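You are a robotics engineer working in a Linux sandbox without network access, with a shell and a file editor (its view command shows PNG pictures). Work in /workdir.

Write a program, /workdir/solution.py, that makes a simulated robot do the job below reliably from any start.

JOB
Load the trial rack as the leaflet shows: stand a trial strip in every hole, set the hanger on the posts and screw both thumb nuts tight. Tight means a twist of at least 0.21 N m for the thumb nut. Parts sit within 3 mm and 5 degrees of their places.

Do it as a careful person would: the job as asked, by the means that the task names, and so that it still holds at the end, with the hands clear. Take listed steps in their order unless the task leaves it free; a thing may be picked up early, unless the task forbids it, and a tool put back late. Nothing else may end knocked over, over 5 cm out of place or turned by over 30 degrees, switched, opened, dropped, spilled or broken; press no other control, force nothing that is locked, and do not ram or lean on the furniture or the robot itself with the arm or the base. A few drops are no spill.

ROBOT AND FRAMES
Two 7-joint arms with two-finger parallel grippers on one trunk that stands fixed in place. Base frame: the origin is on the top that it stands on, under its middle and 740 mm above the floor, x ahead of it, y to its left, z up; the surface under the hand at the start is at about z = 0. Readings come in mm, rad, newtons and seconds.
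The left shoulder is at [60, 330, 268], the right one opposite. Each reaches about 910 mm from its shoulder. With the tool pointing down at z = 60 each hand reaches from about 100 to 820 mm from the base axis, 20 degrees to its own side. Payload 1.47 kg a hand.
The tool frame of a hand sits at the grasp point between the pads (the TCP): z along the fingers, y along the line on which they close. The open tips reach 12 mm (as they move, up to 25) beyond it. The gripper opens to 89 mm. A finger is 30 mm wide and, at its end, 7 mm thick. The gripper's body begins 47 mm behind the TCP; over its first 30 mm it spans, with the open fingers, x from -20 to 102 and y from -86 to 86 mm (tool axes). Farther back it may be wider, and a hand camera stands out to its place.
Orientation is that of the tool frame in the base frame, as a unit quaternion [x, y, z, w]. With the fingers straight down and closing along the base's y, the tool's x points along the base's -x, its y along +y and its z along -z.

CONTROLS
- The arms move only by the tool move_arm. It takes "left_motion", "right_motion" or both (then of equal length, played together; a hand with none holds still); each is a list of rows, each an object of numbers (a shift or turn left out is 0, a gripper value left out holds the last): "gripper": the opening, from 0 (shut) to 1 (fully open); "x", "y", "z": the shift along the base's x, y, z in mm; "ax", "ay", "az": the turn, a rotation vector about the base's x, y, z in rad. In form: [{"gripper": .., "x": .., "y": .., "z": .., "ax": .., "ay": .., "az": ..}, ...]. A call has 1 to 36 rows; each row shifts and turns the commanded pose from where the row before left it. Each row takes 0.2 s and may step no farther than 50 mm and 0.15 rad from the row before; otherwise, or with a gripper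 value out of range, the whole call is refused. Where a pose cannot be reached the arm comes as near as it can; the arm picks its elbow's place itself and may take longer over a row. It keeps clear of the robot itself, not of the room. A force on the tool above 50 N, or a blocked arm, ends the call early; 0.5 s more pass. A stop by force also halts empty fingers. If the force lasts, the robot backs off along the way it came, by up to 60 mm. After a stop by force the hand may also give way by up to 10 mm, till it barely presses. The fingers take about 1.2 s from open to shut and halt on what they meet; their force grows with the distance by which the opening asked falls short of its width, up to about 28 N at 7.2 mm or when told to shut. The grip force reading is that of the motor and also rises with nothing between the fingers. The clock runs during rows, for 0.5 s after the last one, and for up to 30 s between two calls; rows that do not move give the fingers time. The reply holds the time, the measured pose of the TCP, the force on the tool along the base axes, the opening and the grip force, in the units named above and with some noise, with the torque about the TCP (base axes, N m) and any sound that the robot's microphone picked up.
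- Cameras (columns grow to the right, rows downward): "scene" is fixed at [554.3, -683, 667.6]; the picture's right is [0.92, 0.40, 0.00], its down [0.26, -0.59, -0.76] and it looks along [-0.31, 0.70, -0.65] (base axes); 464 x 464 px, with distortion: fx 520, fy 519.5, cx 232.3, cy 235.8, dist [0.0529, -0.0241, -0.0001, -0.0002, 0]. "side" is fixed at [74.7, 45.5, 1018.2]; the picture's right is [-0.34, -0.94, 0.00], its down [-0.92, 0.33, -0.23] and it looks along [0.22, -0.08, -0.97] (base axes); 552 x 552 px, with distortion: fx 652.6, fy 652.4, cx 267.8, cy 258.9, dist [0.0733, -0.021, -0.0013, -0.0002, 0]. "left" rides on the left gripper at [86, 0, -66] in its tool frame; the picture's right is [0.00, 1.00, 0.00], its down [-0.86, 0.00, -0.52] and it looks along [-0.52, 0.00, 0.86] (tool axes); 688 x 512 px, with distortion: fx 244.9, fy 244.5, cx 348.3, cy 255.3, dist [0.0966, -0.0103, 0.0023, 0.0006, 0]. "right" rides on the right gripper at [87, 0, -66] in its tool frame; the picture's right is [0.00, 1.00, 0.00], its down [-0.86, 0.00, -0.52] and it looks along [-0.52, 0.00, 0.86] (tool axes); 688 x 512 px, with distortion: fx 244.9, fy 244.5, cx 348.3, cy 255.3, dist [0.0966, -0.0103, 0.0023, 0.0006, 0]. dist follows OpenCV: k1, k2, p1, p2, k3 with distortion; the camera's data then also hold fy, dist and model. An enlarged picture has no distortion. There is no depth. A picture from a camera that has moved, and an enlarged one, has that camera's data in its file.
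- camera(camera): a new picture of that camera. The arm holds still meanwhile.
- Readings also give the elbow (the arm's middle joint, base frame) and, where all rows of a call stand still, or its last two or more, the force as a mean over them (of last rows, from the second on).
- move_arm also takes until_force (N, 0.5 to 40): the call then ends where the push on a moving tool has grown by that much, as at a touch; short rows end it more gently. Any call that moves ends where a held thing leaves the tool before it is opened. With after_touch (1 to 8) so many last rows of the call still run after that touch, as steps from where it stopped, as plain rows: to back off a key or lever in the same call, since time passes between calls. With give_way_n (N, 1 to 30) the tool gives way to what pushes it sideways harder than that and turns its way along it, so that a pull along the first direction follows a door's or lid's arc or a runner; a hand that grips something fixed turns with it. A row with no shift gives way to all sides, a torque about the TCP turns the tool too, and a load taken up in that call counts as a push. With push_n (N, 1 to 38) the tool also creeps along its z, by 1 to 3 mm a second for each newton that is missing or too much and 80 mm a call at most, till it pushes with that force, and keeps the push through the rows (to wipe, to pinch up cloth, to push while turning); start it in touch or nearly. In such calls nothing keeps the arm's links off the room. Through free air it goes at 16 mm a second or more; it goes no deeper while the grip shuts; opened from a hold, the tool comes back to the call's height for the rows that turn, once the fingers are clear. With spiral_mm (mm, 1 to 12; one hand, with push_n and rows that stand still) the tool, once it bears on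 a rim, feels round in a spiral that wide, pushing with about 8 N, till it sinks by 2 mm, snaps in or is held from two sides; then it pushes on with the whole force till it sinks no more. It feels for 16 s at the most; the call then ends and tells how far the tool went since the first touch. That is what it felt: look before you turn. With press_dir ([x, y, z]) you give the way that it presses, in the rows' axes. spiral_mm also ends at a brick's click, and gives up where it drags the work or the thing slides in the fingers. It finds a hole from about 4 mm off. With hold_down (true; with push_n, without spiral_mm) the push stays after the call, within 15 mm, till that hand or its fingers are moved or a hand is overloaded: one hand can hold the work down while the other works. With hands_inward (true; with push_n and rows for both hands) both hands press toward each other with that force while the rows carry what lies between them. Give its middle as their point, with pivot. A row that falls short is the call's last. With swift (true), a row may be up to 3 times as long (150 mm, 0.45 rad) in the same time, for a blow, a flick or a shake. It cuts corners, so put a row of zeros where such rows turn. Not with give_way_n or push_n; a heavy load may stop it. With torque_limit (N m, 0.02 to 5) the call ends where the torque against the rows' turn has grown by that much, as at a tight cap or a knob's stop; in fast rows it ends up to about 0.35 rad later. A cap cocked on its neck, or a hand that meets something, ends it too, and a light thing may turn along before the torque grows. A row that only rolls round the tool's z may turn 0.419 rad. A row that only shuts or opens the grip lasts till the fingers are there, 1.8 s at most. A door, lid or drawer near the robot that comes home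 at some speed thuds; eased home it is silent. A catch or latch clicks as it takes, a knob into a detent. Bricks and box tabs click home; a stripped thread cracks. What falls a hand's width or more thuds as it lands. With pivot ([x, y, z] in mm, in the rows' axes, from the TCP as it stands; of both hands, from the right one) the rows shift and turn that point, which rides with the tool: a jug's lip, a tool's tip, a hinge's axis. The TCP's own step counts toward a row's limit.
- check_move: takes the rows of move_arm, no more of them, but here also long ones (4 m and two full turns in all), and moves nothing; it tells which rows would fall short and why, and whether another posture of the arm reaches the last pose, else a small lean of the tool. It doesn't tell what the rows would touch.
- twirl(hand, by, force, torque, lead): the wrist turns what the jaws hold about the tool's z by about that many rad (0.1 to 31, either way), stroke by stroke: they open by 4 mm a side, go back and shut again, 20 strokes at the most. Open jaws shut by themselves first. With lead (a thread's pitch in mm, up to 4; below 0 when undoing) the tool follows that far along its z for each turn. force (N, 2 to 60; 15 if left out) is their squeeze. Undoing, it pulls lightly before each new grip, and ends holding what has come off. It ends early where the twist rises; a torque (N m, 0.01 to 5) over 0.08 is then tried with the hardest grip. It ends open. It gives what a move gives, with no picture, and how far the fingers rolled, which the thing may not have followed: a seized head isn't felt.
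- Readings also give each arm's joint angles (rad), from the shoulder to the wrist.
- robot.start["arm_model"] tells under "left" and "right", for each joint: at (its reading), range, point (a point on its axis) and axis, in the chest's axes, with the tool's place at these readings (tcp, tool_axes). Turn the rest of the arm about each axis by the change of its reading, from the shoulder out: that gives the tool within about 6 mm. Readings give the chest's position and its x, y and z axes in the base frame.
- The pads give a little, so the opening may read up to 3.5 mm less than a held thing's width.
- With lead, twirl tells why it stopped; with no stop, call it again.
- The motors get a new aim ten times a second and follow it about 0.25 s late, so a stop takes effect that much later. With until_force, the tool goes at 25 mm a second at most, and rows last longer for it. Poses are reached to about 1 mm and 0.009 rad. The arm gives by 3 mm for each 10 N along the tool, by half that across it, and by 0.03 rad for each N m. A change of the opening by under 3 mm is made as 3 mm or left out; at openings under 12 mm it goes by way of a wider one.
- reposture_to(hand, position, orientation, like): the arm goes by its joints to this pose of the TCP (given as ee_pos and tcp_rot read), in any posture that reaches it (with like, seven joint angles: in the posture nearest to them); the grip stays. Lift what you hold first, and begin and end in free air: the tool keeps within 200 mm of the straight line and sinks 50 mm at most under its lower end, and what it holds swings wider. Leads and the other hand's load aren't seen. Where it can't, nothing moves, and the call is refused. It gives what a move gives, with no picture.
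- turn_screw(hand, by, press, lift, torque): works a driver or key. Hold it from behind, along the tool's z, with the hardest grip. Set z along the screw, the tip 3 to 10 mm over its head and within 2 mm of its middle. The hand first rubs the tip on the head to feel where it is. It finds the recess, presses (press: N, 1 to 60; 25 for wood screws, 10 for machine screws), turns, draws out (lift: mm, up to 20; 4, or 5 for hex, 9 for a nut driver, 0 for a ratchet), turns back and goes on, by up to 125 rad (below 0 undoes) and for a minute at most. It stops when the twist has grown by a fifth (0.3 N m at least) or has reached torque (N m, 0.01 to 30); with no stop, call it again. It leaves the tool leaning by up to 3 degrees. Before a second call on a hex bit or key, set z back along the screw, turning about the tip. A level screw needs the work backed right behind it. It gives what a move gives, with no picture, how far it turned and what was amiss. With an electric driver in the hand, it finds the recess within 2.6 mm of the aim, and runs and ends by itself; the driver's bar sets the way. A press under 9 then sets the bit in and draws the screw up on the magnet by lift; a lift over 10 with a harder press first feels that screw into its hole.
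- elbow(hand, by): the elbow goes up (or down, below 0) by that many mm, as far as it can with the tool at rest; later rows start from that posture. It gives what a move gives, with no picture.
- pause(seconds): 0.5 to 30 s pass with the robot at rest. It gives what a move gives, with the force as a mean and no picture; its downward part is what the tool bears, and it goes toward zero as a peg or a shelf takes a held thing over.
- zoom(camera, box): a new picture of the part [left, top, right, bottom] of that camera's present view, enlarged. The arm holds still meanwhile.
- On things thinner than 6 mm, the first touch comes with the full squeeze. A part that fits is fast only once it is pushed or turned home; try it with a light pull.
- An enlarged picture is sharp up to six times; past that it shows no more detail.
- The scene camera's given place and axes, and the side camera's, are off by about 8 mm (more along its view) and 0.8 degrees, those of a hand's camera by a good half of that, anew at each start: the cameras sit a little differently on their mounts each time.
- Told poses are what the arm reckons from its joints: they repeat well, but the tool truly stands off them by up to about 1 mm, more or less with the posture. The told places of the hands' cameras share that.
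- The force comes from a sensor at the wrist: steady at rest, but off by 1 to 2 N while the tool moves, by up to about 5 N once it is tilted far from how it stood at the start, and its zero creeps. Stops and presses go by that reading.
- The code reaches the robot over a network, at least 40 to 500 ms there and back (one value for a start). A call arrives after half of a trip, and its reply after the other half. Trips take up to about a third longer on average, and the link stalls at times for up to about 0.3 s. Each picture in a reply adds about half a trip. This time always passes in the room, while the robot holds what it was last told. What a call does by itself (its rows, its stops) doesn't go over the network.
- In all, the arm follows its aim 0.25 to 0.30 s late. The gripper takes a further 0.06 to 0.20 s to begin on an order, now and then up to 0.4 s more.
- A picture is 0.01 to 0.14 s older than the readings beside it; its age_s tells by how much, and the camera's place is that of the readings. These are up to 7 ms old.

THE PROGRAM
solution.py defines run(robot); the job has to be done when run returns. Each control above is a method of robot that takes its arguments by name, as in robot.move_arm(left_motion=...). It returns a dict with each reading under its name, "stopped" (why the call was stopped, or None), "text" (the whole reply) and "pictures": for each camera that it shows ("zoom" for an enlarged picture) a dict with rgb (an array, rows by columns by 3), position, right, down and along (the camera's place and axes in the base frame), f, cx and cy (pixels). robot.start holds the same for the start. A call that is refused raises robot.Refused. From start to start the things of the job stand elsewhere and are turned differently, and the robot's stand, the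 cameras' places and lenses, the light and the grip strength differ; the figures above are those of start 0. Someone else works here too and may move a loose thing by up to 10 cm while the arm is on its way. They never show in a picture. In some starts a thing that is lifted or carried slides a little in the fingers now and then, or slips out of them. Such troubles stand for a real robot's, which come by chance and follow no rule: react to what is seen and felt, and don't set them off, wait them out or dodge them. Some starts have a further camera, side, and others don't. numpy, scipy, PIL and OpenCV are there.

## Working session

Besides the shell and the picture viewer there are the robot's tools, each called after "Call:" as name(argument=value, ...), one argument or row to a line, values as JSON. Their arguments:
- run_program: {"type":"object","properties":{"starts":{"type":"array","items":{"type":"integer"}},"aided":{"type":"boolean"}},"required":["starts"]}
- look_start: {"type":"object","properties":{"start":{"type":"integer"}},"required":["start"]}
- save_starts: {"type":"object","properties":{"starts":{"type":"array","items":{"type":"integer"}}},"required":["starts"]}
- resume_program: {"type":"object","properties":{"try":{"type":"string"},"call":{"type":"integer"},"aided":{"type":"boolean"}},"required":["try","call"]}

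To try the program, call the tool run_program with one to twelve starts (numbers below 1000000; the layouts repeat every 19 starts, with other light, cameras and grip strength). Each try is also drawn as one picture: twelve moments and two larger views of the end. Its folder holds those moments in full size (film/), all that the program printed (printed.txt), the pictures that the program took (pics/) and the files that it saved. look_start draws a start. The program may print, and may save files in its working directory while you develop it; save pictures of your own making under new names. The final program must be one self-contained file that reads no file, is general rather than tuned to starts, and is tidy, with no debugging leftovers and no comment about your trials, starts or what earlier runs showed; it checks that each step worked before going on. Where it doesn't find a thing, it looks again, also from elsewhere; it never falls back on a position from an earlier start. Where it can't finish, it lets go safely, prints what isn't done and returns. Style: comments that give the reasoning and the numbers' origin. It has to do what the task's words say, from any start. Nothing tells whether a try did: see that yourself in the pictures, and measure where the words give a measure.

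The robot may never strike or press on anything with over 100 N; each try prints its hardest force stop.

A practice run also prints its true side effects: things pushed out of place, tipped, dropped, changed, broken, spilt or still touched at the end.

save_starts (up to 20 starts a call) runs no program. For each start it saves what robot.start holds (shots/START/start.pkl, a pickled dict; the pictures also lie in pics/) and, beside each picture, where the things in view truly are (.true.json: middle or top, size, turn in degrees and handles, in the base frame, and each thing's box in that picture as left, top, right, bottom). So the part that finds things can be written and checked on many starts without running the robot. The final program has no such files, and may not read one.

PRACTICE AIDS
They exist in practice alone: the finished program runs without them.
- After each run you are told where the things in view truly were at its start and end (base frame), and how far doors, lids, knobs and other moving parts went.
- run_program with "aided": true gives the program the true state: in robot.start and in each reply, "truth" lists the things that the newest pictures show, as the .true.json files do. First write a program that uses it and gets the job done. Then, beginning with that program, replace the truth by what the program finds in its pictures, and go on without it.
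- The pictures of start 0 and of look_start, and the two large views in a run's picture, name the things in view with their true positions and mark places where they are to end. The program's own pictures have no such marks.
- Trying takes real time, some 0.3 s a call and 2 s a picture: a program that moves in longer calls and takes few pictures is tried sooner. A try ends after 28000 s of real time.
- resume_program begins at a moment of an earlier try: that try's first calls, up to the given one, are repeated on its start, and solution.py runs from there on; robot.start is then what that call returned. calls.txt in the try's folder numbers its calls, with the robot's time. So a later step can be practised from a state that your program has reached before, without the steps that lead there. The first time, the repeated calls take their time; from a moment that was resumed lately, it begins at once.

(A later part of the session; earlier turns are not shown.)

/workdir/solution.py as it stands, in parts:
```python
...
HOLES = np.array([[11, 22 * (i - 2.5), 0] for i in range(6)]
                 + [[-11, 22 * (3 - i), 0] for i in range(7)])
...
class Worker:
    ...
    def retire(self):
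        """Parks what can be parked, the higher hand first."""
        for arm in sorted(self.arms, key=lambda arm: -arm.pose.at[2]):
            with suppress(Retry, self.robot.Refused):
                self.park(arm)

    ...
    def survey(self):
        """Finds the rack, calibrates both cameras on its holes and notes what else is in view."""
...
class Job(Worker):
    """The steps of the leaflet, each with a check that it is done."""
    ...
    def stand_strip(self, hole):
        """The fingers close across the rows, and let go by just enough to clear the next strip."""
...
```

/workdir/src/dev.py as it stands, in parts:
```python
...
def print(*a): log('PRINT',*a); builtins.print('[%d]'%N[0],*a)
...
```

View /workdir/v/end036.png

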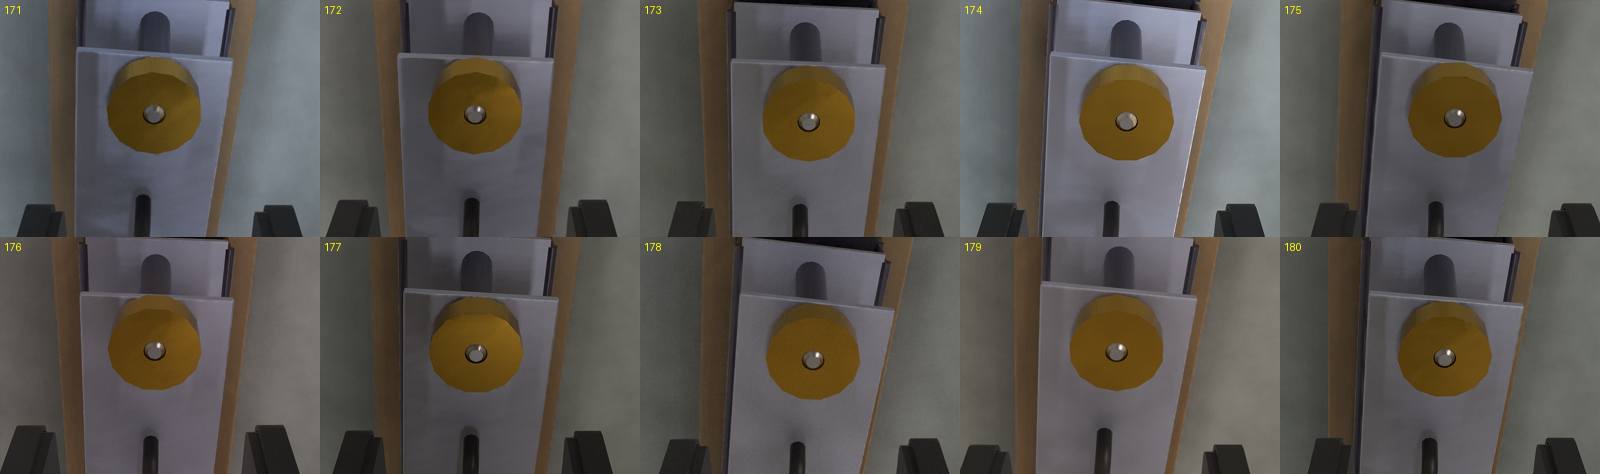

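Call:
run_program(
  starts=[181,182,183,184,185,186,187,188,189,190],
)

```text
start 181: the program ran to its end; ended at 1706 s after 863 calls; force stops 0; side effects: none; picture: runs/037_start181/film.png
truly, at the start (base frame, mm): trial strip middle [248.0, 314.0, 14.0], turned -91.0 degrees; trial strip middle [282.0, 311.0, 14.0], turned -90.0 degrees; trial strip middle [316.0, 312.0, 14.0], turned -89.0 degrees; trial strip middle [350.0, 318.0, 14.0], turned -85.0 degrees; trial strip middle [384.0, 317.0, 14.0], turned -87.0 degrees; trial strip middle [417.0, 309.0, 14.0], turned -88.0 degrees; trial strip middle [452.0, 320.0, 14.0], turned -85.0 degrees; trial strip middle [249.0, -160.0, 14.0], turned -100.0 degrees; trial strip middle [299.0, -158.0, 14.0], turned -93.0 degrees; trial strip middle [333.0, -155.0, 14.0], turned -89.0 degrees; trial strip middle [367.0, -153.0, 14.0], turned -95.0 degrees; trial strip middle [401.0, -153.0, 14.0], turned -95.0 degrees; trial strip middle [435.0, -153.0, 14.0], turned -90.0 degrees; rack hanger middle [205.0, 54.0, 66.0], turned 64.0 degrees; thumb nut middle [377.0, 428.0, 7.0], turned 70.0 degrees; thumb nut middle [462.0, 87.0, 7.0], turned -5.0 degrees
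truly, at the end (base frame, mm): trial strip middle [344.0, 15.0, 60.0], turned 158.0 degrees; trial strip middle [343.0, 36.0, 60.0], turned 164.0 degrees; trial strip middle [344.0, 59.0, 60.0], turned 164.0 degrees; trial strip middle [344.0, 81.0, 60.0], turned 165.0 degrees; trial strip middle [344.0, 102.0, 60.0], turned 164.0 degrees; trial strip middle [344.0, 125.0, 60.0], turned 165.0 degrees; trial strip middle [345.0, 146.0, 60.0], turned 163.0 degrees; trial strip middle [366.0, 135.0, 60.0], turned -15.0 degrees; trial strip middle [366.0, 114.0, 60.0], turned -17.0 degrees; trial strip middle [365.0, 92.0, 60.0], turned -18.0 degrees; trial strip middle [366.0, 69.0, 60.0], turned -16.0 degrees; trial strip middle [366.0, 48.0, 60.0], turned -17.0 degrees; trial strip middle [366.0, 25.0, 60.0], turned -17.0 degrees; rack hanger middle [355.0, 80.0, 178.0], turned -91.0 degrees; thumb nut middle [356.0, 174.0, 122.0], turned 19.0 degrees; thumb nut middle [354.0, -12.0, 122.0], turned -85.0 degrees
Done: the rack is loaded and both nuts are tight.

start 182: the program ran to its end; ended at 1702 s after 895 calls; force stops 0; side effects: none; picture: runs/037_start182/film.png
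truly, at the start (base frame, mm): trial strip middle [198.0, 214.0, 14.0], turned -91.0 degrees; trial strip middle [232.0, 211.0, 14.0], turned -90.0 degrees; trial strip middle [266.0, 212.0, 14.0], turned -89.0 degrees; trial strip middle [300.0, 218.0, 14.0], turned -85.0 degrees; trial strip middle [334.0, 217.0, 14.0], turned -87.0 degrees; trial strip middle [368.0, 211.0, 14.0], turned -89.0 degrees; trial strip middle [402.0, 220.0, 14.0], turned -85.0 degrees; trial strip middle [215.0, -258.0, 14.0], turned -93.0 degrees; trial strip middle [256.0, -255.0, 14.0], turned -94.0 degrees; trial strip middle [283.0, -255.0, 14.0], turned -89.0 degrees; trial strip middle [311.0, -255.0, 14.0], turned -92.0 degrees; trial strip middle [351.0, -253.0, 14.0], turned -95.0 degrees; trial strip middle [400.0, -256.0, 14.0], turned -87.0 degrees; rack hanger middle [158.0, 11.0, 66.0], turned -93.0 degrees; thumb nut middle [129.0, 209.0, 7.0], turned 160.0 degrees; thumb nut middle [40.0, -147.0, 7.0], turned 57.0 degrees
truly, at the end (base frame, mm): trial strip middle [294.0, -87.0, 60.0], turned -16.0 degrees; trial strip middle [294.0, -65.0, 60.0], turned -16.0 degrees; trial strip middle [295.0, -43.0, 60.0], turned -16.0 degrees; trial strip middle [294.0, -20.0, 60.0], turned -16.0 degrees; trial strip middle [295.0, 2.0, 60.0], turned -16.0 degrees; trial strip middle [295.0, 23.0, 60.0], turned -16.0 degrees; trial strip middle [295.0, 46.0, 60.0], turned -16.0 degrees; trial strip middle [317.0, 34.0, 60.0], turned 164.0 degrees; trial strip middle [317.0, 12.0, 60.0], turned 164.0 degrees; trial strip middle [316.0, -10.0, 60.0], turned 164.0 degrees; trial strip middle [316.0, -32.0, 60.0], turned 164.0 degrees; trial strip middle [316.0, -54.0, 60.0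], turned 164.0 degrees; trial strip middle [316.0, -76.0, 60.0], turned 164.0 degrees; rack hanger middle [306.0, -22.0, 178.0], turned -91.0 degrees; thumb nut middle [306.0, 72.0, 122.0], turned 178.0 degrees; thumb nut middle [305.0, -114.0, 122.0], turned -13.0 degrees
Trying again: the part slipped out of the left hand.
Done: the rack is loaded and both nuts are tight.

start 183: the program ran to its end; ended at 1617 s after 826 calls; force stops 0; side effects: none; picture: runs/037_start183/film.png
truly, at the start (base frame, mm): trial strip middle [248.0, 264.0, 14.0], turned -91.0 degrees; trial strip middle [282.0, 261.0, 14.0], turned -90.0 degrees; trial strip middle [316.0, 262.0, 14.0], turned -89.0 degrees; trial strip middle [350.0, 268.0, 14.0], turned -85.0 degrees; trial strip middle [384.0, 267.0, 14.0], turned -87.0 degrees; trial strip middle [418.0, 261.0, 14.0], turned -89.0 degrees; trial strip middle [452.0, 270.0, 14.0], turned -85.0 degrees; trial strip middle [265.0, -208.0, 14.0], turned -93.0 degrees; trial strip middle [299.0, -208.0, 14.0], turned -93.0 degrees; trial strip middle [333.0, -205.0, 14.0], turned -89.0 degrees; trial strip middle [367.0, -203.0, 14.0], turned -95.0 degrees; trial strip middle [401.0, -203.0, 14.0], turned -95.0 degrees; trial strip middle [451.0, -204.0, 14.0], turned -86.0 degrees; rack hanger middle [134.0, -104.0, 66.0], turned 16.0 degrees; thumb nut middle [221.0, 145.0, 7.0], turned 170.0 degrees; thumb nut middle [411.0, -284.0, 7.0], turned -107.0 degrees
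truly, at the end (base frame, mm): trial strip middle [343.0, -36.0, 60.0], turned 48.0 degrees; trial strip middle [343.0, -15.0, 60.0], turned 48.0 degrees; trial strip middle [344.0, 8.0, 60.0], turned 48.0 degrees; trial strip middle [344.0, 29.0, 60.0], turned 48.0 degrees; trial strip middle [343.0, 52.0, 60.0], turned 48.0 degrees; trial strip middle [344.0, 73.0, 60.0], turned 49.0 degrees; trial strip middle [344.0, 96.0, 60.0], turned 48.0 degrees; trial strip middle [365.0, 86.0, 60.0], turned -130.0 degrees; trial strip middle [366.0, 63.0, 60.0], turned -132.0 degrees; trial strip middle [366.0, 40.0, 60.0], turned -133.0 degrees; trial strip middle [366.0, 19.0, 60.0], turned -132.0 degrees; trial strip middle [365.0, -3.0, 60.0], turned -132.0 degrees; trial strip middle [366.0, -26.0, 60.0], turned -132.0 degrees; rack hanger middle [354.0, 30.0, 178.0], turned -90.0 degrees; thumb nut middle [355.0, 123.0, 122.0], turned 132.0 degrees; thumb nut middle [354.0, -63.0, 122.0], turned -136.0 degrees
Done: the rack is loaded and both nuts are tight.

start 184: the program ran to its end; ended at 1676 s after 924 calls; force stops 0; side effects: none; picture: runs/037_start184/film.png
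truly, at the start (base frame, mm): trial strip middle [198.0, 114.0, 14.0], turned -91.0 degrees; trial strip middle [232.0, 111.0, 14.0], turned -90.0 degrees; trial strip middle [266.0, 112.0, 14.0], turned -89.0 degrees; trial strip middle [300.0, 118.0, 14.0], turned -85.0 degrees; trial strip middle [335.0, 117.0, 14.0], turned -89.0 degrees; trial strip middle [368.0, 111.0, 14.0], turned -89.0 degrees; trial strip middle [402.0, 120.0, 14.0], turned -85.0 degrees; trial strip middle [215.0, -358.0, 14.0], turned -93.0 degrees; trial strip middle [249.0, -358.0, 14.0], turned -93.0 degrees; trial strip middle [287.0, -353.0, 14.0], turned -89.0 degrees; trial strip middle [317.0, -353.0, 14.0], turned -95.0 degrees; trial strip middle [351.0, -353.0, 14.0], turned -95.0 degrees; trial strip middle [385.0, -353.0, 14.0], turned -90.0 degrees; rack hanger middle [131.0, -179.0, 66.0], turned -95.0 degrees; thumb nut middle [169.0, 10.0, 7.0], turned 76.0 degrees; thumb nut middle [392.0, -218.0, 7.0], turned -73.0 degrees
truly, at the end (base frame, mm): trial strip middle [295.0, -163.0, 60.0], turned -132.0 degrees; trial strip middle [294.0, -142.0, 60.0], turned -134.0 degrees; trial strip middle [295.0, -120.0, 60.0], turned -133.0 degrees; trial strip middle [294.0, -97.0, 60.0], turned -133.0 degrees; trial strip middle [295.0, -75.0, 60.0], turned -131.0 degrees; trial strip middle [294.0, -53.0, 60.0], turned -132.0 degrees; trial strip middle [317.0, -64.0, 60.0], turned -169.0 degrees; trial strip middle [317.0, -87.0, 60.0], turned 13.0 degrees; trial strip middle [317.0, -110.0, 60.0], turned 19.0 degrees; trial strip middle [317.0, -131.0, 60.0], turned 3.0 degrees; trial strip middle [316.0, -153.0, 60.0], turned 14.0 degrees; trial strip middle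 [317.0, -176.0, 60.0], turned 13.0 degrees; trial strip middle [294.0, -186.0, 60.0], turned 49.0 degrees; rack hanger middle [305.0, -120.0, 178.0], turned -90.0 degrees; thumb nut middle [306.0, -27.0, 122.0], turned 27.0 degrees; thumb nut middle [305.0, -213.0, 122.0], turned -62.0 degrees
Done: the rack is loaded and both nuts are tight.

start 185: the program ran to its end; ended at 1797 s after 978 calls; force stops 0; side effects: none; picture: runs/037_start185/film.png
truly, at the start (base frame, mm): trial strip middle [248.0, 314.0, 14.0], turned -91.0 degrees; trial strip middle [283.0, 307.0, 14.0], turned -87.0 degrees; trial strip middle [316.0, 312.0, 14.0], turned -89.0 degrees; trial strip middle [350.0, 318.0, 14.0], turned -85.0 degrees; trial strip middle [392.0, 314.0, 14.0], turned -83.0 degrees; trial strip middle [418.0, 311.0, 14.0], turned -89.0 degrees; trial strip middle [452.0, 320.0, 14.0], turned -85.0 degrees; trial strip middle [265.0, -158.0, 14.0], turned -93.0 degrees; trial strip middle [299.0, -158.0, 14.0], turned -93.0 degrees; trial strip middle [333.0, -157.0, 14.0], turned -85.0 degrees; trial strip middle [371.0, -153.0, 14.0], turned -96.0 degrees; trial strip middle [401.0, -153.0, 14.0], turned -95.0 degrees; trial strip middle [435.0, -153.0, 14.0], turned -90.0 degrees; rack hanger middle [249.0, 63.0, 66.0], turned -93.0 degrees; thumb nut middle [183.0, 269.0, 7.0], turned -177.0 degrees; thumb nut middle [140.0, 49.0, 7.0], turned 104.0 degrees
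truly, at the end (base frame, mm): trial strip middle [344.0, 15.0, 60.0], turned 9.0 degrees; trial strip middle [344.0, 37.0, 60.0], turned 9.0 degrees; trial strip middle [344.0, 58.0, 60.0], turned 9.0 degrees; trial strip middle [344.0, 80.0, 60.0], turned 8.0 degrees; trial strip middle [345.0, 103.0, 60.0], turned 9.0 degrees; trial strip middle [344.0, 125.0, 60.0], turned 8.0 degrees; trial strip middle [344.0, 147.0, 60.0], turned 8.0 degrees; trial strip middle [366.0, 136.0, 60.0], turned -172.0 degrees; trial strip middle [366.0, 114.0, 60.0], turned -172.0 degrees; trial strip middle [366.0, 92.0, 60.0], turned -172.0 degrees; trial strip middle [366.0, 69.0, 60.0], turned -172.0 degrees; trial strip middle [366.0, 48.0, 60.0], turned -172.0 degrees; trial strip middle [365.0, 25.0, 60.0], turned -172.0 degrees; rack hanger middle [355.0, 81.0, 178.0], turned -91.0 degrees; thumb nut middle [356.0, 174.0, 122.0], turned 146.0 degrees; thumb nut middle [354.0, -12.0, 122.0], turned 25.0 degrees
Trying again: the nut is not where it was seen.
Done: the rack is loaded and both nuts are tight.

start 186: the program ran to its end; ended at 1627 s after 847 calls; force stops 0; side effects: none; picture: runs/037_start186/film.png
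truly, at the start (base frame, mm): trial strip middle [198.0, 164.0, 14.0], turned -91.0 degrees; trial strip middle [231.0, 159.0, 14.0], turned -89.0 degrees; trial strip middle [266.0, 162.0, 14.0], turned -89.0 degrees; trial strip middle [300.0, 168.0, 14.0], turned -85.0 degrees; trial strip middle [336.0, 166.0, 14.0], turned -91.0 degrees; trial strip middle [368.0, 161.0, 14.0], turned -89.0 degrees; trial strip middle [402.0, 170.0, 14.0], turned -85.0 degrees; trial strip middle [215.0, -308.0, 14.0], turned -93.0 degrees; trial strip middle [249.0, -308.0, 14.0], turned -93.0 degrees; trial strip middle [283.0, -305.0, 14.0], turned -89.0 degrees; trial strip middle [311.0, -307.0, 14.0], turned -93.0 degrees; trial strip middle [351.0, -303.0, 14.0], turned -95.0 degrees; trial strip middle [385.0, -303.0, 14.0], turned -90.0 degrees; rack hanger middle [171.0, -41.0, 66.0], turned 97.0 degrees; thumb nut middle [363.0, 303.0, 7.0], turned -29.0 degrees; thumb nut middle [69.0, -163.0, 7.0], turned -72.0 degrees
truly, at the end (base frame, mm): trial strip middle [293.0, -135.0, 60.0], turned -177.0 degrees; trial strip middle [293.0, -113.0, 60.0], turned -179.0 degrees; trial strip middle [293.0, -91.0, 60.0], turned -178.0 degrees; trial strip middle [294.0, -69.0, 60.0], turned 178.0 degrees; trial strip middle [294.0, -47.0, 60.0], turned -179.0 degrees; trial strip middle [294.0, -25.0, 60.0], turned -178.0 degrees; trial strip middle [294.0, -3.0, 60.0], turned -179.0 degrees; trial strip middle [316.0, -14.0, 60.0], turned -11.0 degrees; trial strip middle [316.0, -36.0, 60.0], turned 5.0 degrees; trial strip middle [316.0, -58.0, 60.0], turned -8.0 degrees; trial strip middle [316.0, -80.0, 60.0], turned -7.0 degrees; trial strip middle [315.0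, -102.0, 60.0], turned -8.0 degrees; trial strip middle [315.0, -123.0, 60.0], turned -5.0 degrees; rack hanger middle [304.0, -70.0, 178.0], turned -90.0 degrees; thumb nut middle [305.0, 24.0, 122.0], turned -136.0 degrees; thumb nut middle [304.0, -162.0, 122.0], turned -136.0 degrees
Done: the rack is loaded and both nuts are tight.

start 187: the program ran to its end; ended at 1077 s after 681 calls; force stops 0; side effects: none; picture: runs/037_start187/film.png
truly, at the start (base frame, mm): trial strip middle [147.0, 113.0, 14.0], turned -91.0 degrees; trial strip middle [182.0, 111.0, 14.0], turned -90.0 degrees; trial strip middle [216.0, 112.0, 14.0], turned -89.0 degrees; trial strip middle [250.0, 118.0, 14.0], turned -85.0 degrees; trial strip middle [284.0, 117.0, 14.0], turned -87.0 degrees; trial strip middle [318.0, 111.0, 14.0], turned -89.0 degrees; trial strip middle [352.0, 120.0, 14.0], turned -85.0 degrees; trial strip middle [170.0, -359.0, 14.0], turned -92.0 degrees; trial strip middle [199.0, -358.0, 14.0], turned -93.0 degrees; trial strip middle [238.0, -355.0, 14.0], turned -84.0 degrees; trial strip middle [267.0, -353.0, 14.0], turned -95.0 degrees; trial strip middle [301.0, -353.0, 14.0], turned -95.0 degrees; trial strip middle [355.0, -353.0, 14.0], turned -83.0 degrees; rack hanger middle [140.0, -55.0, 66.0], turned -90.0 degrees; thumb nut middle [69.0, -217.0, 7.0], turned 76.0 degrees; thumb nut middle [377.0, -177.0, 7.0], turned -99.0 degrees
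truly, at the end (base frame, mm): trial strip middle [147.0, 113.0, 14.0], turned -91.0 degrees; trial strip middle [182.0, 111.0, 14.0], turned -90.0 degrees; trial strip middle [216.0, 112.0, 14.0], turned -89.0 degrees; trial strip middle [250.0, 118.0, 14.0], turned -85.0 degrees; trial strip middle [284.0, 117.0, 14.0], turned -87.0 degrees; trial strip middle [318.0, 111.0, 14.0], turned -89.0 degrees; trial strip middle [352.0, 120.0, 14.0], turned -85.0 degrees; trial strip middle [169.0, -358.0, 14.0], turned -93.0 degrees; trial strip middle [266.0, -87.0, 60.0], turned 91.0 degrees; trial strip middle [265.0, -109.0, 60.0], turned 175.0 degrees; trial strip middle [266.0, -130.0, 60.0], turned 176.0 degrees; trial strip middle [266.0, -153.0, 60.0], turned 176.0 degrees; trial strip middle [266.0, -175.0, 60.0], turned 176.0 degrees; rack hanger middle [140.0, -55.0, 66.0], turned -90.0 degrees; thumb nut middle [69.0, -217.0, 7.0], turned 76.0 degrees; thumb nut middle [377.0, -177.0, 7.0], turned -99.0 degrees
Trying again: the hand met something on its way down.
Trying again: the right hand did not arrive.
Trying again: the hand met something on its way down.
Trying again: the hand met something on its way down.
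Trying again: the hand met something on its way down.
Trying again: the hand met something on its way down.
Trying again: the hand met something on its way down.
Trying again: the hand met something on its way down.
Trying again: the hand met something on its way down.
Trying again: the hand met something on its way down.
Trying again: the hand met something on its way down.
Trying again: the hand met something on its way down.
Stopped, because it failed again and again. Not done: strip 6, strip 7, strip 8, strip 9, strip 10, strip 11, strip 12, strip 13, the hanger, putting on the left nut, tightening the left nut, putting on the right nut, tightening the right nut.

start 188: the program ran to its end; ended at 1874 s after 858 calls; force stops 0; side effects: none; picture: runs/037_start188/film.png
truly, at the start (base frame, mm): trial strip middle [198.0, 164.0, 14.0], turned -91.0 degrees; trial strip middle [232.0, 161.0, 14.0], turned -90.0 degrees; trial strip middle [266.0, 162.0, 14.0], turned -89.0 degrees; trial strip middle [300.0, 168.0, 14.0], turned -85.0 degrees; trial strip middle [334.0, 167.0, 14.0], turned -87.0 degrees; trial strip middle [368.0, 161.0, 14.0], turned -89.0 degrees; trial strip middle [402.0, 170.0, 14.0], turned -85.0 degrees; trial strip middle [215.0, -308.0, 14.0], turned -93.0 degrees; trial strip middle [249.0, -308.0, 14.0], turned -93.0 degrees; trial strip middle [276.0, -306.0, 14.0], turned -95.0 degrees; trial strip middle [317.0, -303.0, 14.0], turned -95.0 degrees; trial strip middle [351.0, -303.0, 14.0], turned -95.0 degrees; trial strip middle [385.0, -303.0, 14.0], turned -90.0 degrees; rack hanger middle [176.0, -61.0, 66.0], turned 89.0 degrees; thumb nut middle [407.0, 34.0, 7.0], turned -97.0 degrees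; thumb nut middle [68.0, -180.0, 7.0], turned -90.0 degrees
truly, at the end (base frame, mm): trial strip middle [293.0, -137.0, 60.0], turned 176.0 degrees; trial strip middle [293.0, -114.0, 60.0], turned -94.0 degrees; trial strip middle [292.0, -92.0, 60.0], turned -94.0 degrees; trial strip middle [293.0, -70.0, 60.0], turned -91.0 degrees; trial strip middle [294.0, -49.0, 60.0], turned 3.0 degrees; trial strip middle [294.0, -26.0, 60.0], turned 89.0 degrees; trial strip middle [294.0, -5.0, 60.0], turned 175.0 degrees; trial strip middle [316.0, -16.0, 60.0], turned -2.0 degrees; trial strip middle [315.0, -37.0, 60.0], turned -36.0 degrees; trial strip middle [315.0, -60.0, 60.0], turned 43.0 degrees; trial strip middle [314.0, -82.0, 60.0], turned -40.0 degrees; trial strip middle [315.0, -103.0, 60.0], turned -90.0 degrees; trial strip middle [315.0, -125.0, 60.0], turned 0.0 degrees; rack hanger middle [304.0, -71.0, 178.0], turned -90.0 degrees; thumb nut middle [304.0, 22.0, 122.0], turned -165.0 degrees; thumb nut middle [304.0, -164.0, 122.0], turned 176.0 degrees
Done: the rack is loaded and both nuts are tight.

start 189: the program ran to its end; ended at 1595 s after 885 calls; force stops 0; side effects: none; picture: runs/037_start189/film.png
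truly, at the start (base frame, mm): trial strip middle [198.0, 214.0, 14.0], turned -91.0 degrees; trial strip middle [225.0, 210.0, 14.0], turned -93.0 degrees; trial strip middle [266.0, 212.0, 14.0], turned -89.0 degrees; trial strip middle [300.0, 218.0, 14.0], turned -85.0 degrees; trial strip middle [334.0, 217.0, 14.0], turned -87.0 degrees; trial strip middle [368.0, 211.0, 14.0], turned -89.0 degrees; trial strip middle [402.0, 220.0, 14.0], turned -85.0 degrees; trial strip middle [210.0, -259.0, 14.0], turned -95.0 degrees; trial strip middle [249.0, -258.0, 14.0], turned -93.0 degrees; trial strip middle [283.0, -255.0, 14.0], turned -89.0 degrees; trial strip middle [317.0, -253.0, 14.0], turned -95.0 degrees; trial strip middle [351.0, -253.0, 14.0], turned -95.0 degrees; trial strip middle [385.0, -253.0, 14.0], turned -90.0 degrees; rack hanger middle [183.0, -39.0, 66.0], turned 68.0 degrees; thumb nut middle [428.0, -4.0, 7.0], turned -7.0 degrees; thumb nut middle [93.0, 112.0, 7.0], turned -152.0 degrees
truly, at the end (base frame, mm): trial strip middle [293.0, -86.0, 60.0], turned 33.0 degrees; trial strip middle [294.0, -63.0, 60.0], turned 31.0 degrees; trial strip middle [295.0, -41.0, 60.0], turned 31.0 degrees; trial strip middle [293.0, -19.0, 60.0], turned 37.0 degrees; trial strip middle [295.0, 3.0, 60.0], turned 31.0 degrees; trial strip middle [295.0, 25.0, 60.0], turned 31.0 degrees; trial strip middle [295.0, 47.0, 60.0], turned 31.0 degrees; trial strip middle [317.0, 35.0, 60.0], turned -148.0 degrees; trial strip middle [316.0, 14.0, 60.0], turned -148.0 degrees; trial strip middle [315.0, -9.0, 60.0], turned -148.0 degrees; trial strip middle [315.0, -30.0, 60.0], turned -149.0 degrees; trial strip middle [315.0, -52.0, 60.0],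 turned -148.0 degrees; trial strip middle [316.0, -75.0, 60.0], turned -148.0 degrees; rack hanger middle [306.0, -20.0, 178.0], turned -91.0 degrees; thumb nut middle [304.0, -112.0, 122.0], turned -87.0 degrees; thumb nut middle [306.0, 74.0, 122.0], turned -91.0 degrees
Done: the rack is loaded and both nuts are tight.

start 190: the program ran to its end; ended at 1821 s after 921 calls; force stops 0; side effects: none; picture: runs/037_start190/film.png
truly, at the start (base frame, mm): trial strip middle [250.0, 213.0, 14.0], turned -92.0 degrees; trial strip middle [282.0, 211.0, 14.0], turned -90.0 degrees; trial strip middle [316.0, 212.0, 14.0], turned -89.0 degrees; trial strip middle [350.0, 218.0, 14.0], turned -85.0 degrees; trial strip middle [384.0, 217.0, 14.0], turned -87.0 degrees; trial strip middle [423.0, 209.0, 14.0], turned -86.0 degrees; trial strip middle [452.0, 220.0, 14.0], turned -85.0 degrees; trial strip middle [264.0, -260.0, 14.0], turned -90.0 degrees; trial strip middle [299.0, -258.0, 14.0], turned -93.0 degrees; trial strip middle [333.0, -255.0, 14.0], turned -89.0 degrees; trial strip middle [368.0, -255.0, 14.0], turned -97.0 degrees; trial strip middle [401.0, -253.0, 14.0], turned -95.0 degrees; trial strip middle [454.0, -253.0, 14.0], turned -87.0 degrees; rack hanger middle [124.0, -46.0, 66.0], turned 77.0 degrees; thumb nut middle [217.0, -35.0, 7.0], turned 67.0 degrees; thumb nut middle [572.0, -225.0, 7.0], turned -130.0 degrees
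truly, at the end (base frame, mm): trial strip middle [343.0, -85.0, 60.0], turned 45.0 degrees; trial strip middle [343.0, -63.0, 60.0], turned 45.0 degrees; trial strip middle [343.0, -41.0, 60.0], turned 47.0 degrees; trial strip middle [343.0, -19.0, 60.0], turned 45.0 degrees; trial strip middle [344.0, 2.0, 60.0], turned 44.0 degrees; trial strip middle [344.0, 25.0, 60.0], turned 46.0 degrees; trial strip middle [344.0, 46.0, 60.0], turned 46.0 degrees; trial strip middle [366.0, 36.0, 60.0], turned -131.0 degrees; trial strip middle [365.0, 14.0, 60.0], turned -132.0 degrees; trial strip middle [366.0, -9.0, 60.0], turned -133.0 degrees; trial strip middle [364.0, -30.0, 60.0], turned -133.0 degrees; trial strip middle [364.0, -52.0, 60.0], turned -133.0 degrees; trial strip middle [365.0, -75.0, 60.0], turned -135.0 degrees; rack hanger middle [355.0, -19.0, 178.0], turned -90.0 degrees; thumb nut middle [355.0, 74.0, 122.0], turned 119.0 degrees; thumb nut middle [354.0, -112.0, 122.0], turned -129.0 degrees
Done: the rack is loaded and both nuts are tight.
```

View /workdir/runs/037_start187/film.png

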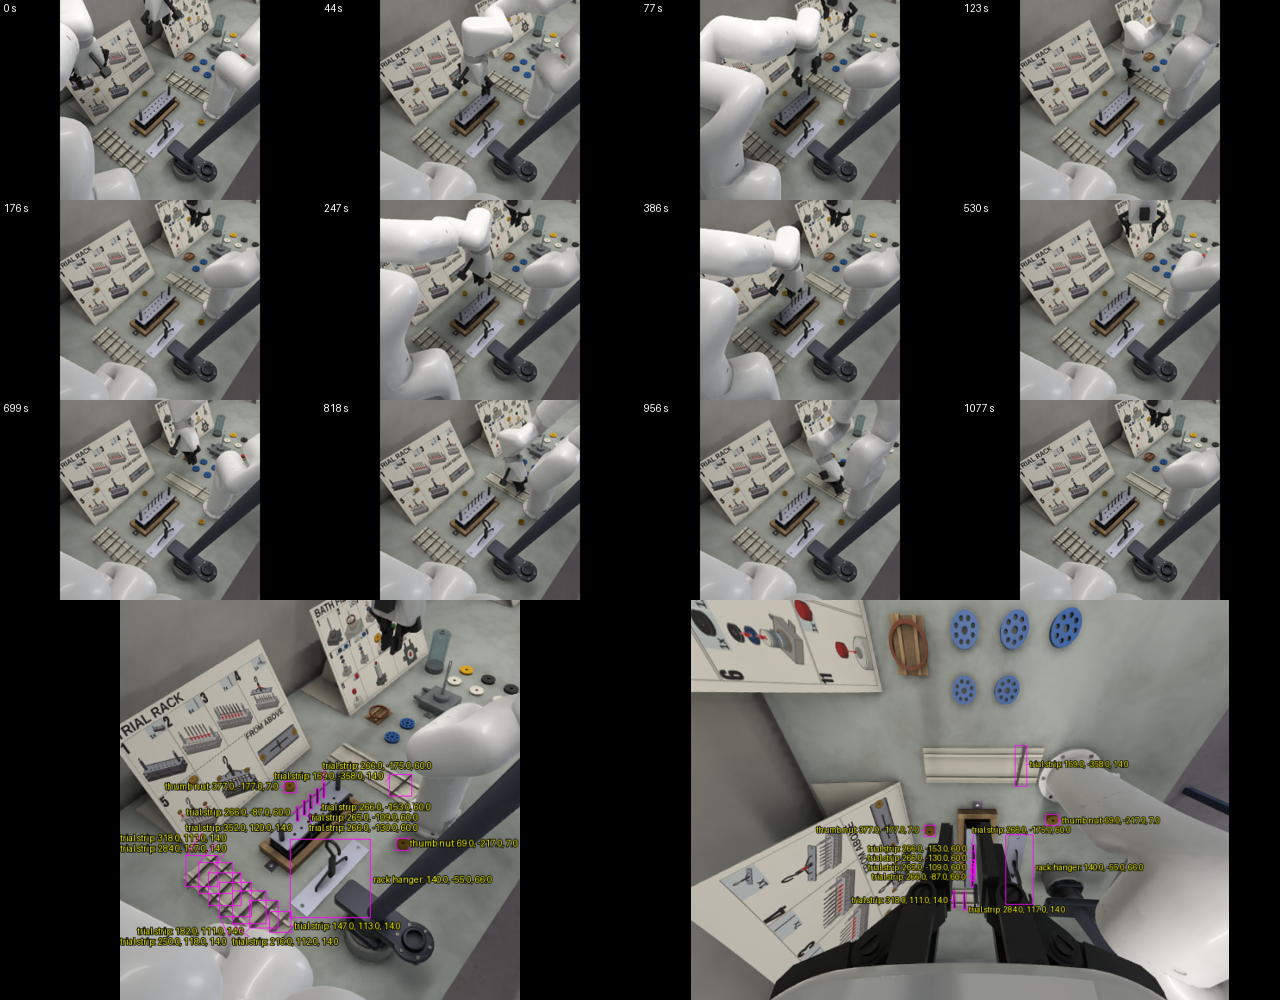

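```bash
cd /workdir; cp solution.py v/final_036.py; cd runs; for d in */; do s=${d##*start}; s=${s%/}; s=${s%%_*}; if [ $((s % 19)) -eq 16 ] 2>/dev/null; then echo "$d: $(grep -c 'Trying again' $d/printed.txt) $(tail -1 $d/printed.txt | cut -c1-80)"; fi; done; awk '{print $1,$2,$4}' 037_start187/calls.txt | sed -n 205,340p | tr '\n' ';'; cat ../src/dev.py; cat ../L.sh
```

```text
017_start35/: 0 122.0 164.96204829216003 27
020_start54/: 6 real 557 s
024_start73/: 12 real 738 s
025_start92/: 1 real 2142 s
027_start130/: 5 real 2123 s
029_start130/: 0 real 335 s
030_start130/: 7 real 1189 s
031_start149/: 12 real 1639 s
032_start149/: 0 real 1672 s
033_start149/: 0 real 106 s
034_start149/: 9 real 2596 s
035_start168/: 0 real 2078 s
037_start187/: 12 Stopped, because it failed again and again. Not done: strip 6, strip 7, strip 8,
205 367.7 move_arm;206 369.0 move_arm;207 370.3 move_arm;208 373.6 move_arm;209 374.4 reposture_to;210 376.7 move_arm;211 377.8 pause;212 377.8 zoom;213 378.9 move_arm;214 381.9 move_arm;215 382.9 pause;216 384.6 move_arm;217 385.6 pause;218 386.4 move_arm;219 387.5 pause;220 388.3 move_arm;221 390.4 move_arm;222 395.6 move_arm;223 396.7 pause;224 398.3 move_arm;225 399.5 move_arm;226 400.3 move_arm;227 401.4 pause;228 401.4 zoom;229 406.3 move_arm;230 407.2 reposture_to;231 409.0 move_arm;232 409.1 check_move;233 411.5 move_arm;234 412.5 elbow;235 413.6 pause;236 413.7 zoom;237 415.9 move_arm;238 415.9 check_move;239 418.5 move_arm;240 424.4 move_arm;241 425.5 pause;242 425.5 zoom;243 426.4 move_arm;244 430.0 move_arm;245 431.4 move_arm;246 438.0 move_arm;247 443.4 move_arm;248 446.8 move_arm;249 448.2 move_arm;250 449.2 move_arm;251 450.5 move_arm;252 453.8 move_arm;253 454.9 reposture_to;254 457.1 move_arm;255 458.2 pause;256 458.3 zoom;257 460.0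 move_arm;258 462.8 move_arm;259 463.9 pause;260 464.7 move_arm;261 465.7 pause;262 466.6 move_arm;263 467.6 pause;264 468.4 move_arm;265 470.7 move_arm;266 475.9 move_arm;267 476.9 pause;268 478.2 move_arm;269 479.4 move_arm;270 480.2 move_arm;271 481.3 pause;272 481.3 zoom;273 485.9 move_arm;274 486.8 reposture_to;275 488.6 move_arm;276 488.7 check_move;277 490.7 move_arm;278 491.8 pause;279 491.9 zoom;280 493.9 move_arm;281 493.9 check_move;282 496.1 move_arm;283 502.5 move_arm;284 503.6 pause;285 503.6 zoom;286 504.5 move_arm;287 508.3 move_arm;288 509.3 move_arm;289 513.0 move_arm;290 514.0 move_arm;291 517.0 move_arm;292 519.4 move_arm;293 520.4 reposture_to;294 523.6 move_arm;295 524.6 pause;296 524.7 zoom;297 526.8 move_arm;298 526.9 check_move;299 529.1 move_arm;300 530.2 pause;301 530.2 zoom;302 532.3 move_arm;303 532.3 check_move;304 536.8 move_arm;305 538.4 elbow;306 544.8 move_arm;307 545.8 pause;308 545.9 zoom;309 546.8 move_arm;310 550.6 move_arm;311 551.8 move_arm;312 559.7 move_arm;313 562.6 move_arm;314 565.2 move_arm;315 567.0 elbow;316 568.0 reposture_to;317 574.2 move_arm;318 575.9 elbow;319 579.4 move_arm;320 584.0 move_arm;321 585.1 pause;322 586.1 move_arm;323 592.7 move_arm;324 594.0 elbow;325 595.3 reposture_to;326 597.2 move_arm;327 597.2 check_move;328 599.1 move_arm;329 600.1 pause;330 600.2 zoom;331 602.2 move_arm;332 602.3 check_move;333 606.8 move_arm;334 608.1 elbow;335 614.5 move_arm;336 615.5 pause;337 615.6 zoom;338 616.5 move_arm;339 620.2 move_arm;340 621.2 move_arm;

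# ---------------- development wrapper
import pickle,sys,traceback,builtins,time
np.set_printoptions(precision=2,suppress=True,linewidth=250)
def log(*a):
    with open('log.txt','a') as f: builtins.print(*a,file=f)
def print(*a): log('PRINT',*a); builtins.print('[%d]'%N[0],*a)
six=lambda p:np.r_[p.at,p.rot.as_rotvec(degrees=True)]
N=[0]; PICS=[]; TRUTH={}; JOB=[]
def where():
    f=sys._getframe(2); o=[]
    while f and f.f_code.co_name not in('run','attempt'): o.append(f.f_code.co_name); f=f.f_back
    return '<'.join(x for x in o if x not in('play','w'))
class Proxy:
    def __init__(s,r): s.r=r; s.start=r.start; s.Refused=r.Refused; s.seen=set(); s.last=r.start; s.note(r.start,True)
    def note(s,r,quiet=False):
        for t in r.get('truth',[]):
            k=(t['name'],tuple(t['centre']),t['yaw'],t['tilt'])
            if k not in s.seen and not quiet: log('      T',*k)
            s.seen.add(k)
    def __getattr__(s,k):
        def call(**kw):
            w=where()
            try: r=getattr(s.r,k)(**kw)
            except Exception as e: log('EXC',k,w,e); raise
            N[0]+=1
            h=kw['hand'] if 'hand' in kw else 'left' if 'left_motion' in kw or kw.get('camera')=='left' else 'right' if 'right_motion' in kw or 'camera' in kw else sys._getframe(1).f_locals['self'].name
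            if k=='zoom':
                a=[a for a in JOB[0].arms if a.name==h][0]
                PICS.append(dict({q:v for q,v in r['pictures']['zoom'].items() if q!='rgb'},n=N[0],cam=h,tag=w,mount=six(a.mount),tool=six(a.pose),held=a.held and six(a.held),rack=a.rack and six(a.rack),truth=r.get('truth'))); log(N[0],'ZOOM',len(PICS)-1,h,w); s.note(r)
            elif k=='check_move': log(N[0],'check',h,r['text'][:170].replace('\n',' ') if 'fall short' in r['text'] else 'ok')
            else:
                P=Pose(r[h+'_ee_pos'],Rot.from_quat(r[h+'_tcp_rot'])); f,l=facing_and_lean(P)
                ex=[x for x in r['text'].split('\n') if x and not x.startswith(('left','right','chest','clock','stopped','truth','head'))]
                log(N[0],'%.0f'%r['clock'],h[0].upper(),w,P.at,'%.1f'%f,l.round(1),'F',*r[h+'_ft_force'],'Tz',r[h+'_wrist_torque'][2],'op',r[h+'_opening'],'q','%.1f,%.1f,%.1f'%tuple(np.array(r[h+'_joint angles'])[[0,2,6]]),'el',*np.round(r[h+'_elbow']).astype(int),'STOP '+r['stopped'][:(70 if 'force on the tool changed' in r['stopped'] else 300)] if r['stopped'] else '',*ex)
            return r
        return call
_fit=Shape.fit
def fit(s,views,guess,*a,**k):
    p,q=_fit(s,views,guess,*a,**k)
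    if 'best' not in where(): log('      fit',s.name,p.at,'yaw %.1f'%p.yaw,'d',six(guess.inverse()*p),'share %.2f'%q)
    return p,q
Shape.fit=fit
_best=best
def best(fits):
    F=sorted(fits,key=lambda f:-f[1]); p,q=F[0]; o=[f for f in F if angle(f[0].axes[2],p.axes[2])>20][:1]
    log('      best',p.at,'yaw %.1f tilt %.1f to %.0f share %.2f'%(p.yaw,angle(p.axes[2],UP),heading(p.axes[2]),q),*['next %.0f %.2f'%(angle(a.axes[2],UP),b) for a,b in o])
    return p,q
_init=Job.__init__
def init(s,r): _init(s,r); JOB.append(s)
Job.__init__=init
_nl=Job.note_leads
def nl(s,shape,*a):
    r=_nl(s,shape,*a); log('      leads',shape.name,[l.at.round().astype(int).tolist() for l in s.leads[shape]],s.room.foot); return r
Job.note_leads=nl
_run=run
def run(robot):
    t0=time.time()
    try: (globals().get('test') or _run)(Proxy(robot))
    except Exception: print(traceback.format_exc()[-900:])
    finally: pickle.dump(PICS,open('log.pkl','wb')); builtins.print('real %.0f s'%(time.time()-t0))
L(){ awk -v a=$2 -v b=$3 '$1 ~ /^[0-9]+$/{n=$1} n>=a&&n<=b' /workdir/runs/$1/log.txt | grep -v "rest<\|straighten\|raise_elbow\|<park\|check .* ok\| 60.0) " | sed 's/ q [-0-9.,]* el [-0-9 ]*/ /; s/Tz [-0-9.]* //; s/<pick_up<[a-z_]*//; s/STOP stopped in row \([0-9]*\) ([a-z ]*): the force on the tool changed.*/TOUCH/; s/  */ /g' | cut -c1-${4:-260}; }
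```

```bash
cd /workdir/src; cat mk.sh; cat t9.py; ls; . ../L.sh; grep -n "pick_up" ../runs/035_start168/log.txt | grep "feel" | sed -n 9,16p | cut -c1-230; grep -n "pick_up" ../runs/032_start149/log.txt | grep "feel" | sed -n 9,16p | cut -c1-230
```

```text
#!/bin/bash
# mk.sh [test file]: assemble solution.py with the development wrapper
cd /workdir/src; cat core.py vis.py shp.py arm.py room.py job.py dev.py $1 > ../solution.py; python3 -m pyflakes ../solution.py 2>/dev/null | grep -i undefined; python3 -c "exec(open('../solution.py').read())"
def test(robot):
    job=begin(robot)
    job.room.rails=list(job.leads[STRIP])
    try:
        job.attempt(job.stand_strip, job.strip_stands, HOLES[0])
        job.attempt(job.set_hanger, job.hanger_sits)
        for end in (1,-1):
            DROPS[NUT]=1
            job.attempt(job.start_nut, job.find_nut, end)
            job.attempt(job.tighten, job.nut_tight, end)
    except GiveUp as e: print('GIVEUP',e)
    job.retire()
arm.py
b1.py
b2.py
b3.py
b4.py
b5.py
b6.py
bak31
c1.py
c10.py
c11.py
c12.py
c13.py
c14.py
c15.py
c16.py
c17.py
c18.py
c19.py
c2.py
c3.py
c4.py
c5.py
c6.py
c7.py
c8.py
c9.py
core.py
dev.py
ds.py
e.py
e1.py
e2.py
e3.py
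e4.py
e5.py
e6.py
e7.py
ed.py
fin.sh
g1.py
g2.py
inj.py
job.py
job_v2.py
mk.sh
mounts.pkl
old
old1
room.py
s1.py
s2.py
seats.py
seats2.py
shp.py
slides.py
studs.pkl
t1.py
t10.py
t2.py
t3.py
t4.py
t5.py
t6.py
t7.py
t8.py
t9.py
vis.py
w1.py
325:274 479 R feel<reach_in<pick_up<stand_strip [ 222.7 -358.8   81.3] -93.3 [ 1.1 19.8] F -0.2 0.7 0.6 Tz 0.06 op 14.3 q -0.2,0.1,1.5 el -44 -300 545 
330:278 485 R feel<reach_in<pick_up<stand_strip [ 204.8 -358.7   32.7] -93.3 [ 1.1 19.8] F 0.0 0.4 4.1 Tz 0.04 op 14.3 q -0.2,0.1,1.5 el -6 -307 557 
373:312 555 R feel<reach_in<pick_up<stand_strip [ 201.1 -360.2   79.5] -92.5 [ 1.2 25. ] F 0.1 0.8 0.3 Tz 0.09 op 14.8 q -0.1,0.0,1.5 el -39 -315 548 
378:316 561 R feel<reach_in<pick_up<stand_strip [ 179.5 -359.6   33.3] -92.1 [ 0.8 24.7] F -0.4 0.6 2.5 Tz 0.08 op 14.3 q -0.2,0.0,1.5 el -10 -318 557 STOP stopped in row 10 (right hand): the force on the tool changed by as mu
424:353 630 L feel<reach_in<pick_up<stand_strip [350.7 119.4  90. ] 94.9 [-0.   0.2] F -0.2 0.0 0.1 Tz -0.01 op 14.8 q 0.2,0.4,2.2 el 64 307 565 
429:357 636 L feel<reach_in<pick_up<stand_strip [350.8 120.   32.5] 95.1 [ 0.  -0.2] F 0.1 0.0 0.3 Tz -0.01 op 14.8 q 0.2,0.4,2.3 el 120 296 558 
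475:393 706 L feel<reach_in<pick_up<stand_strip [317.5 110.4  90.5] 91.3 [-0.1  0.4] F -0.3 0.3 0.6 Tz -0.02 op 14.8 q 0.0,0.7,2.1 el 28 298 562 
480:397 712 L feel<reach_in<pick_up<stand_strip [316.9 111.3  32.8] 91.5 [0.3 0.2] F 0.1 0.0 0.4 Tz -0.01 op 14.8 q -0.0,0.7,2.3 el 99 296 561 
276:230 435 R feel<reach_in<pick_up<stand_strip [ 222.3 -359.4   80.5] -93.1 [ 1.4 20.1] F 0.1 -0.2 0.2 Tz -0.02 op 15.3 q -0.2,0.1,1.4 el -42 -300 546 
281:234 440 R feel<reach_in<pick_up<stand_strip [ 204.3 -358.8   32.8] -93.1 [ 1.4 20.1] F 0.3 0.8 3.5 Tz -0.02 op 15.3 q -0.2,0.1,1.5 el -5 -307 558 
353:296 525 L feel<reach_in<pick_up<stand_strip [351.3 119.   89.3] 94.9 [-0.2 -0. ] F 0.2 0.4 -0.8 Tz 0.01 op 14.4 q 0.1,0.6,2.2 el 61 302 564 
358:300 530 L feel<reach_in<pick_up<stand_strip [350.6 118.3  32.5] 94.9 [ 0.2 -0.3] F -0.1 0.5 -0.5 Tz 0.01 op 14.4 q 0.0,0.6,2.4 el 123 299 557 
402:334 599 L feel<reach_in<pick_up<stand_strip [316.9 110.3  88.5] 91.1 [-0.1 -0.1] F 0.1 0.1 -0.6 Tz 0.02 op 14.7 q 0.0,0.7,2.1 el 29 298 562 
407:338 605 L feel<reach_in<pick_up<stand_strip [316.4 110.4  32.3] 91.2 [0.2 0.4] F -0.1 0.5 -0.7 Tz 0.01 op 14.7 q -0.0,0.7,2.3 el 101 296 561 
456:376 677 L feel<reach_in<pick_up<stand_strip [282.7 115.6  89.3] 93.0 [ 0.2 -0.1] F 0.2 0.3 -0.7 Tz 0.03 op 14.7 q 0.4,0.4,2.2 el 9 326 561 
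461:380 683 L feel<reach_in<pick_up<stand_strip [282.5 115.6  32.6] 93.0 [-0.1  0.2] F 0.1 -0.2 -1.1 Tz 0.02 op 14.7 q 0.3,0.5,2.3 el 71 301 564 
```

```bash
cd /workdir/src; cmp ../solution.py ../v/final_036.py && echo "clean file intact"
cat > t11.py <<'E'
def test(robot):
    job=Job(robot)
    job.survey()
    for n,hole in enumerate(HOLES[:6]):
        for k in range(3):
            try:
                job.stand_strip(hole); break
            except Retry as e:
                print('retry',e); job.retire()
    job.retire()
E
./mk.sh t11.py
```

```text
clean file intact
```

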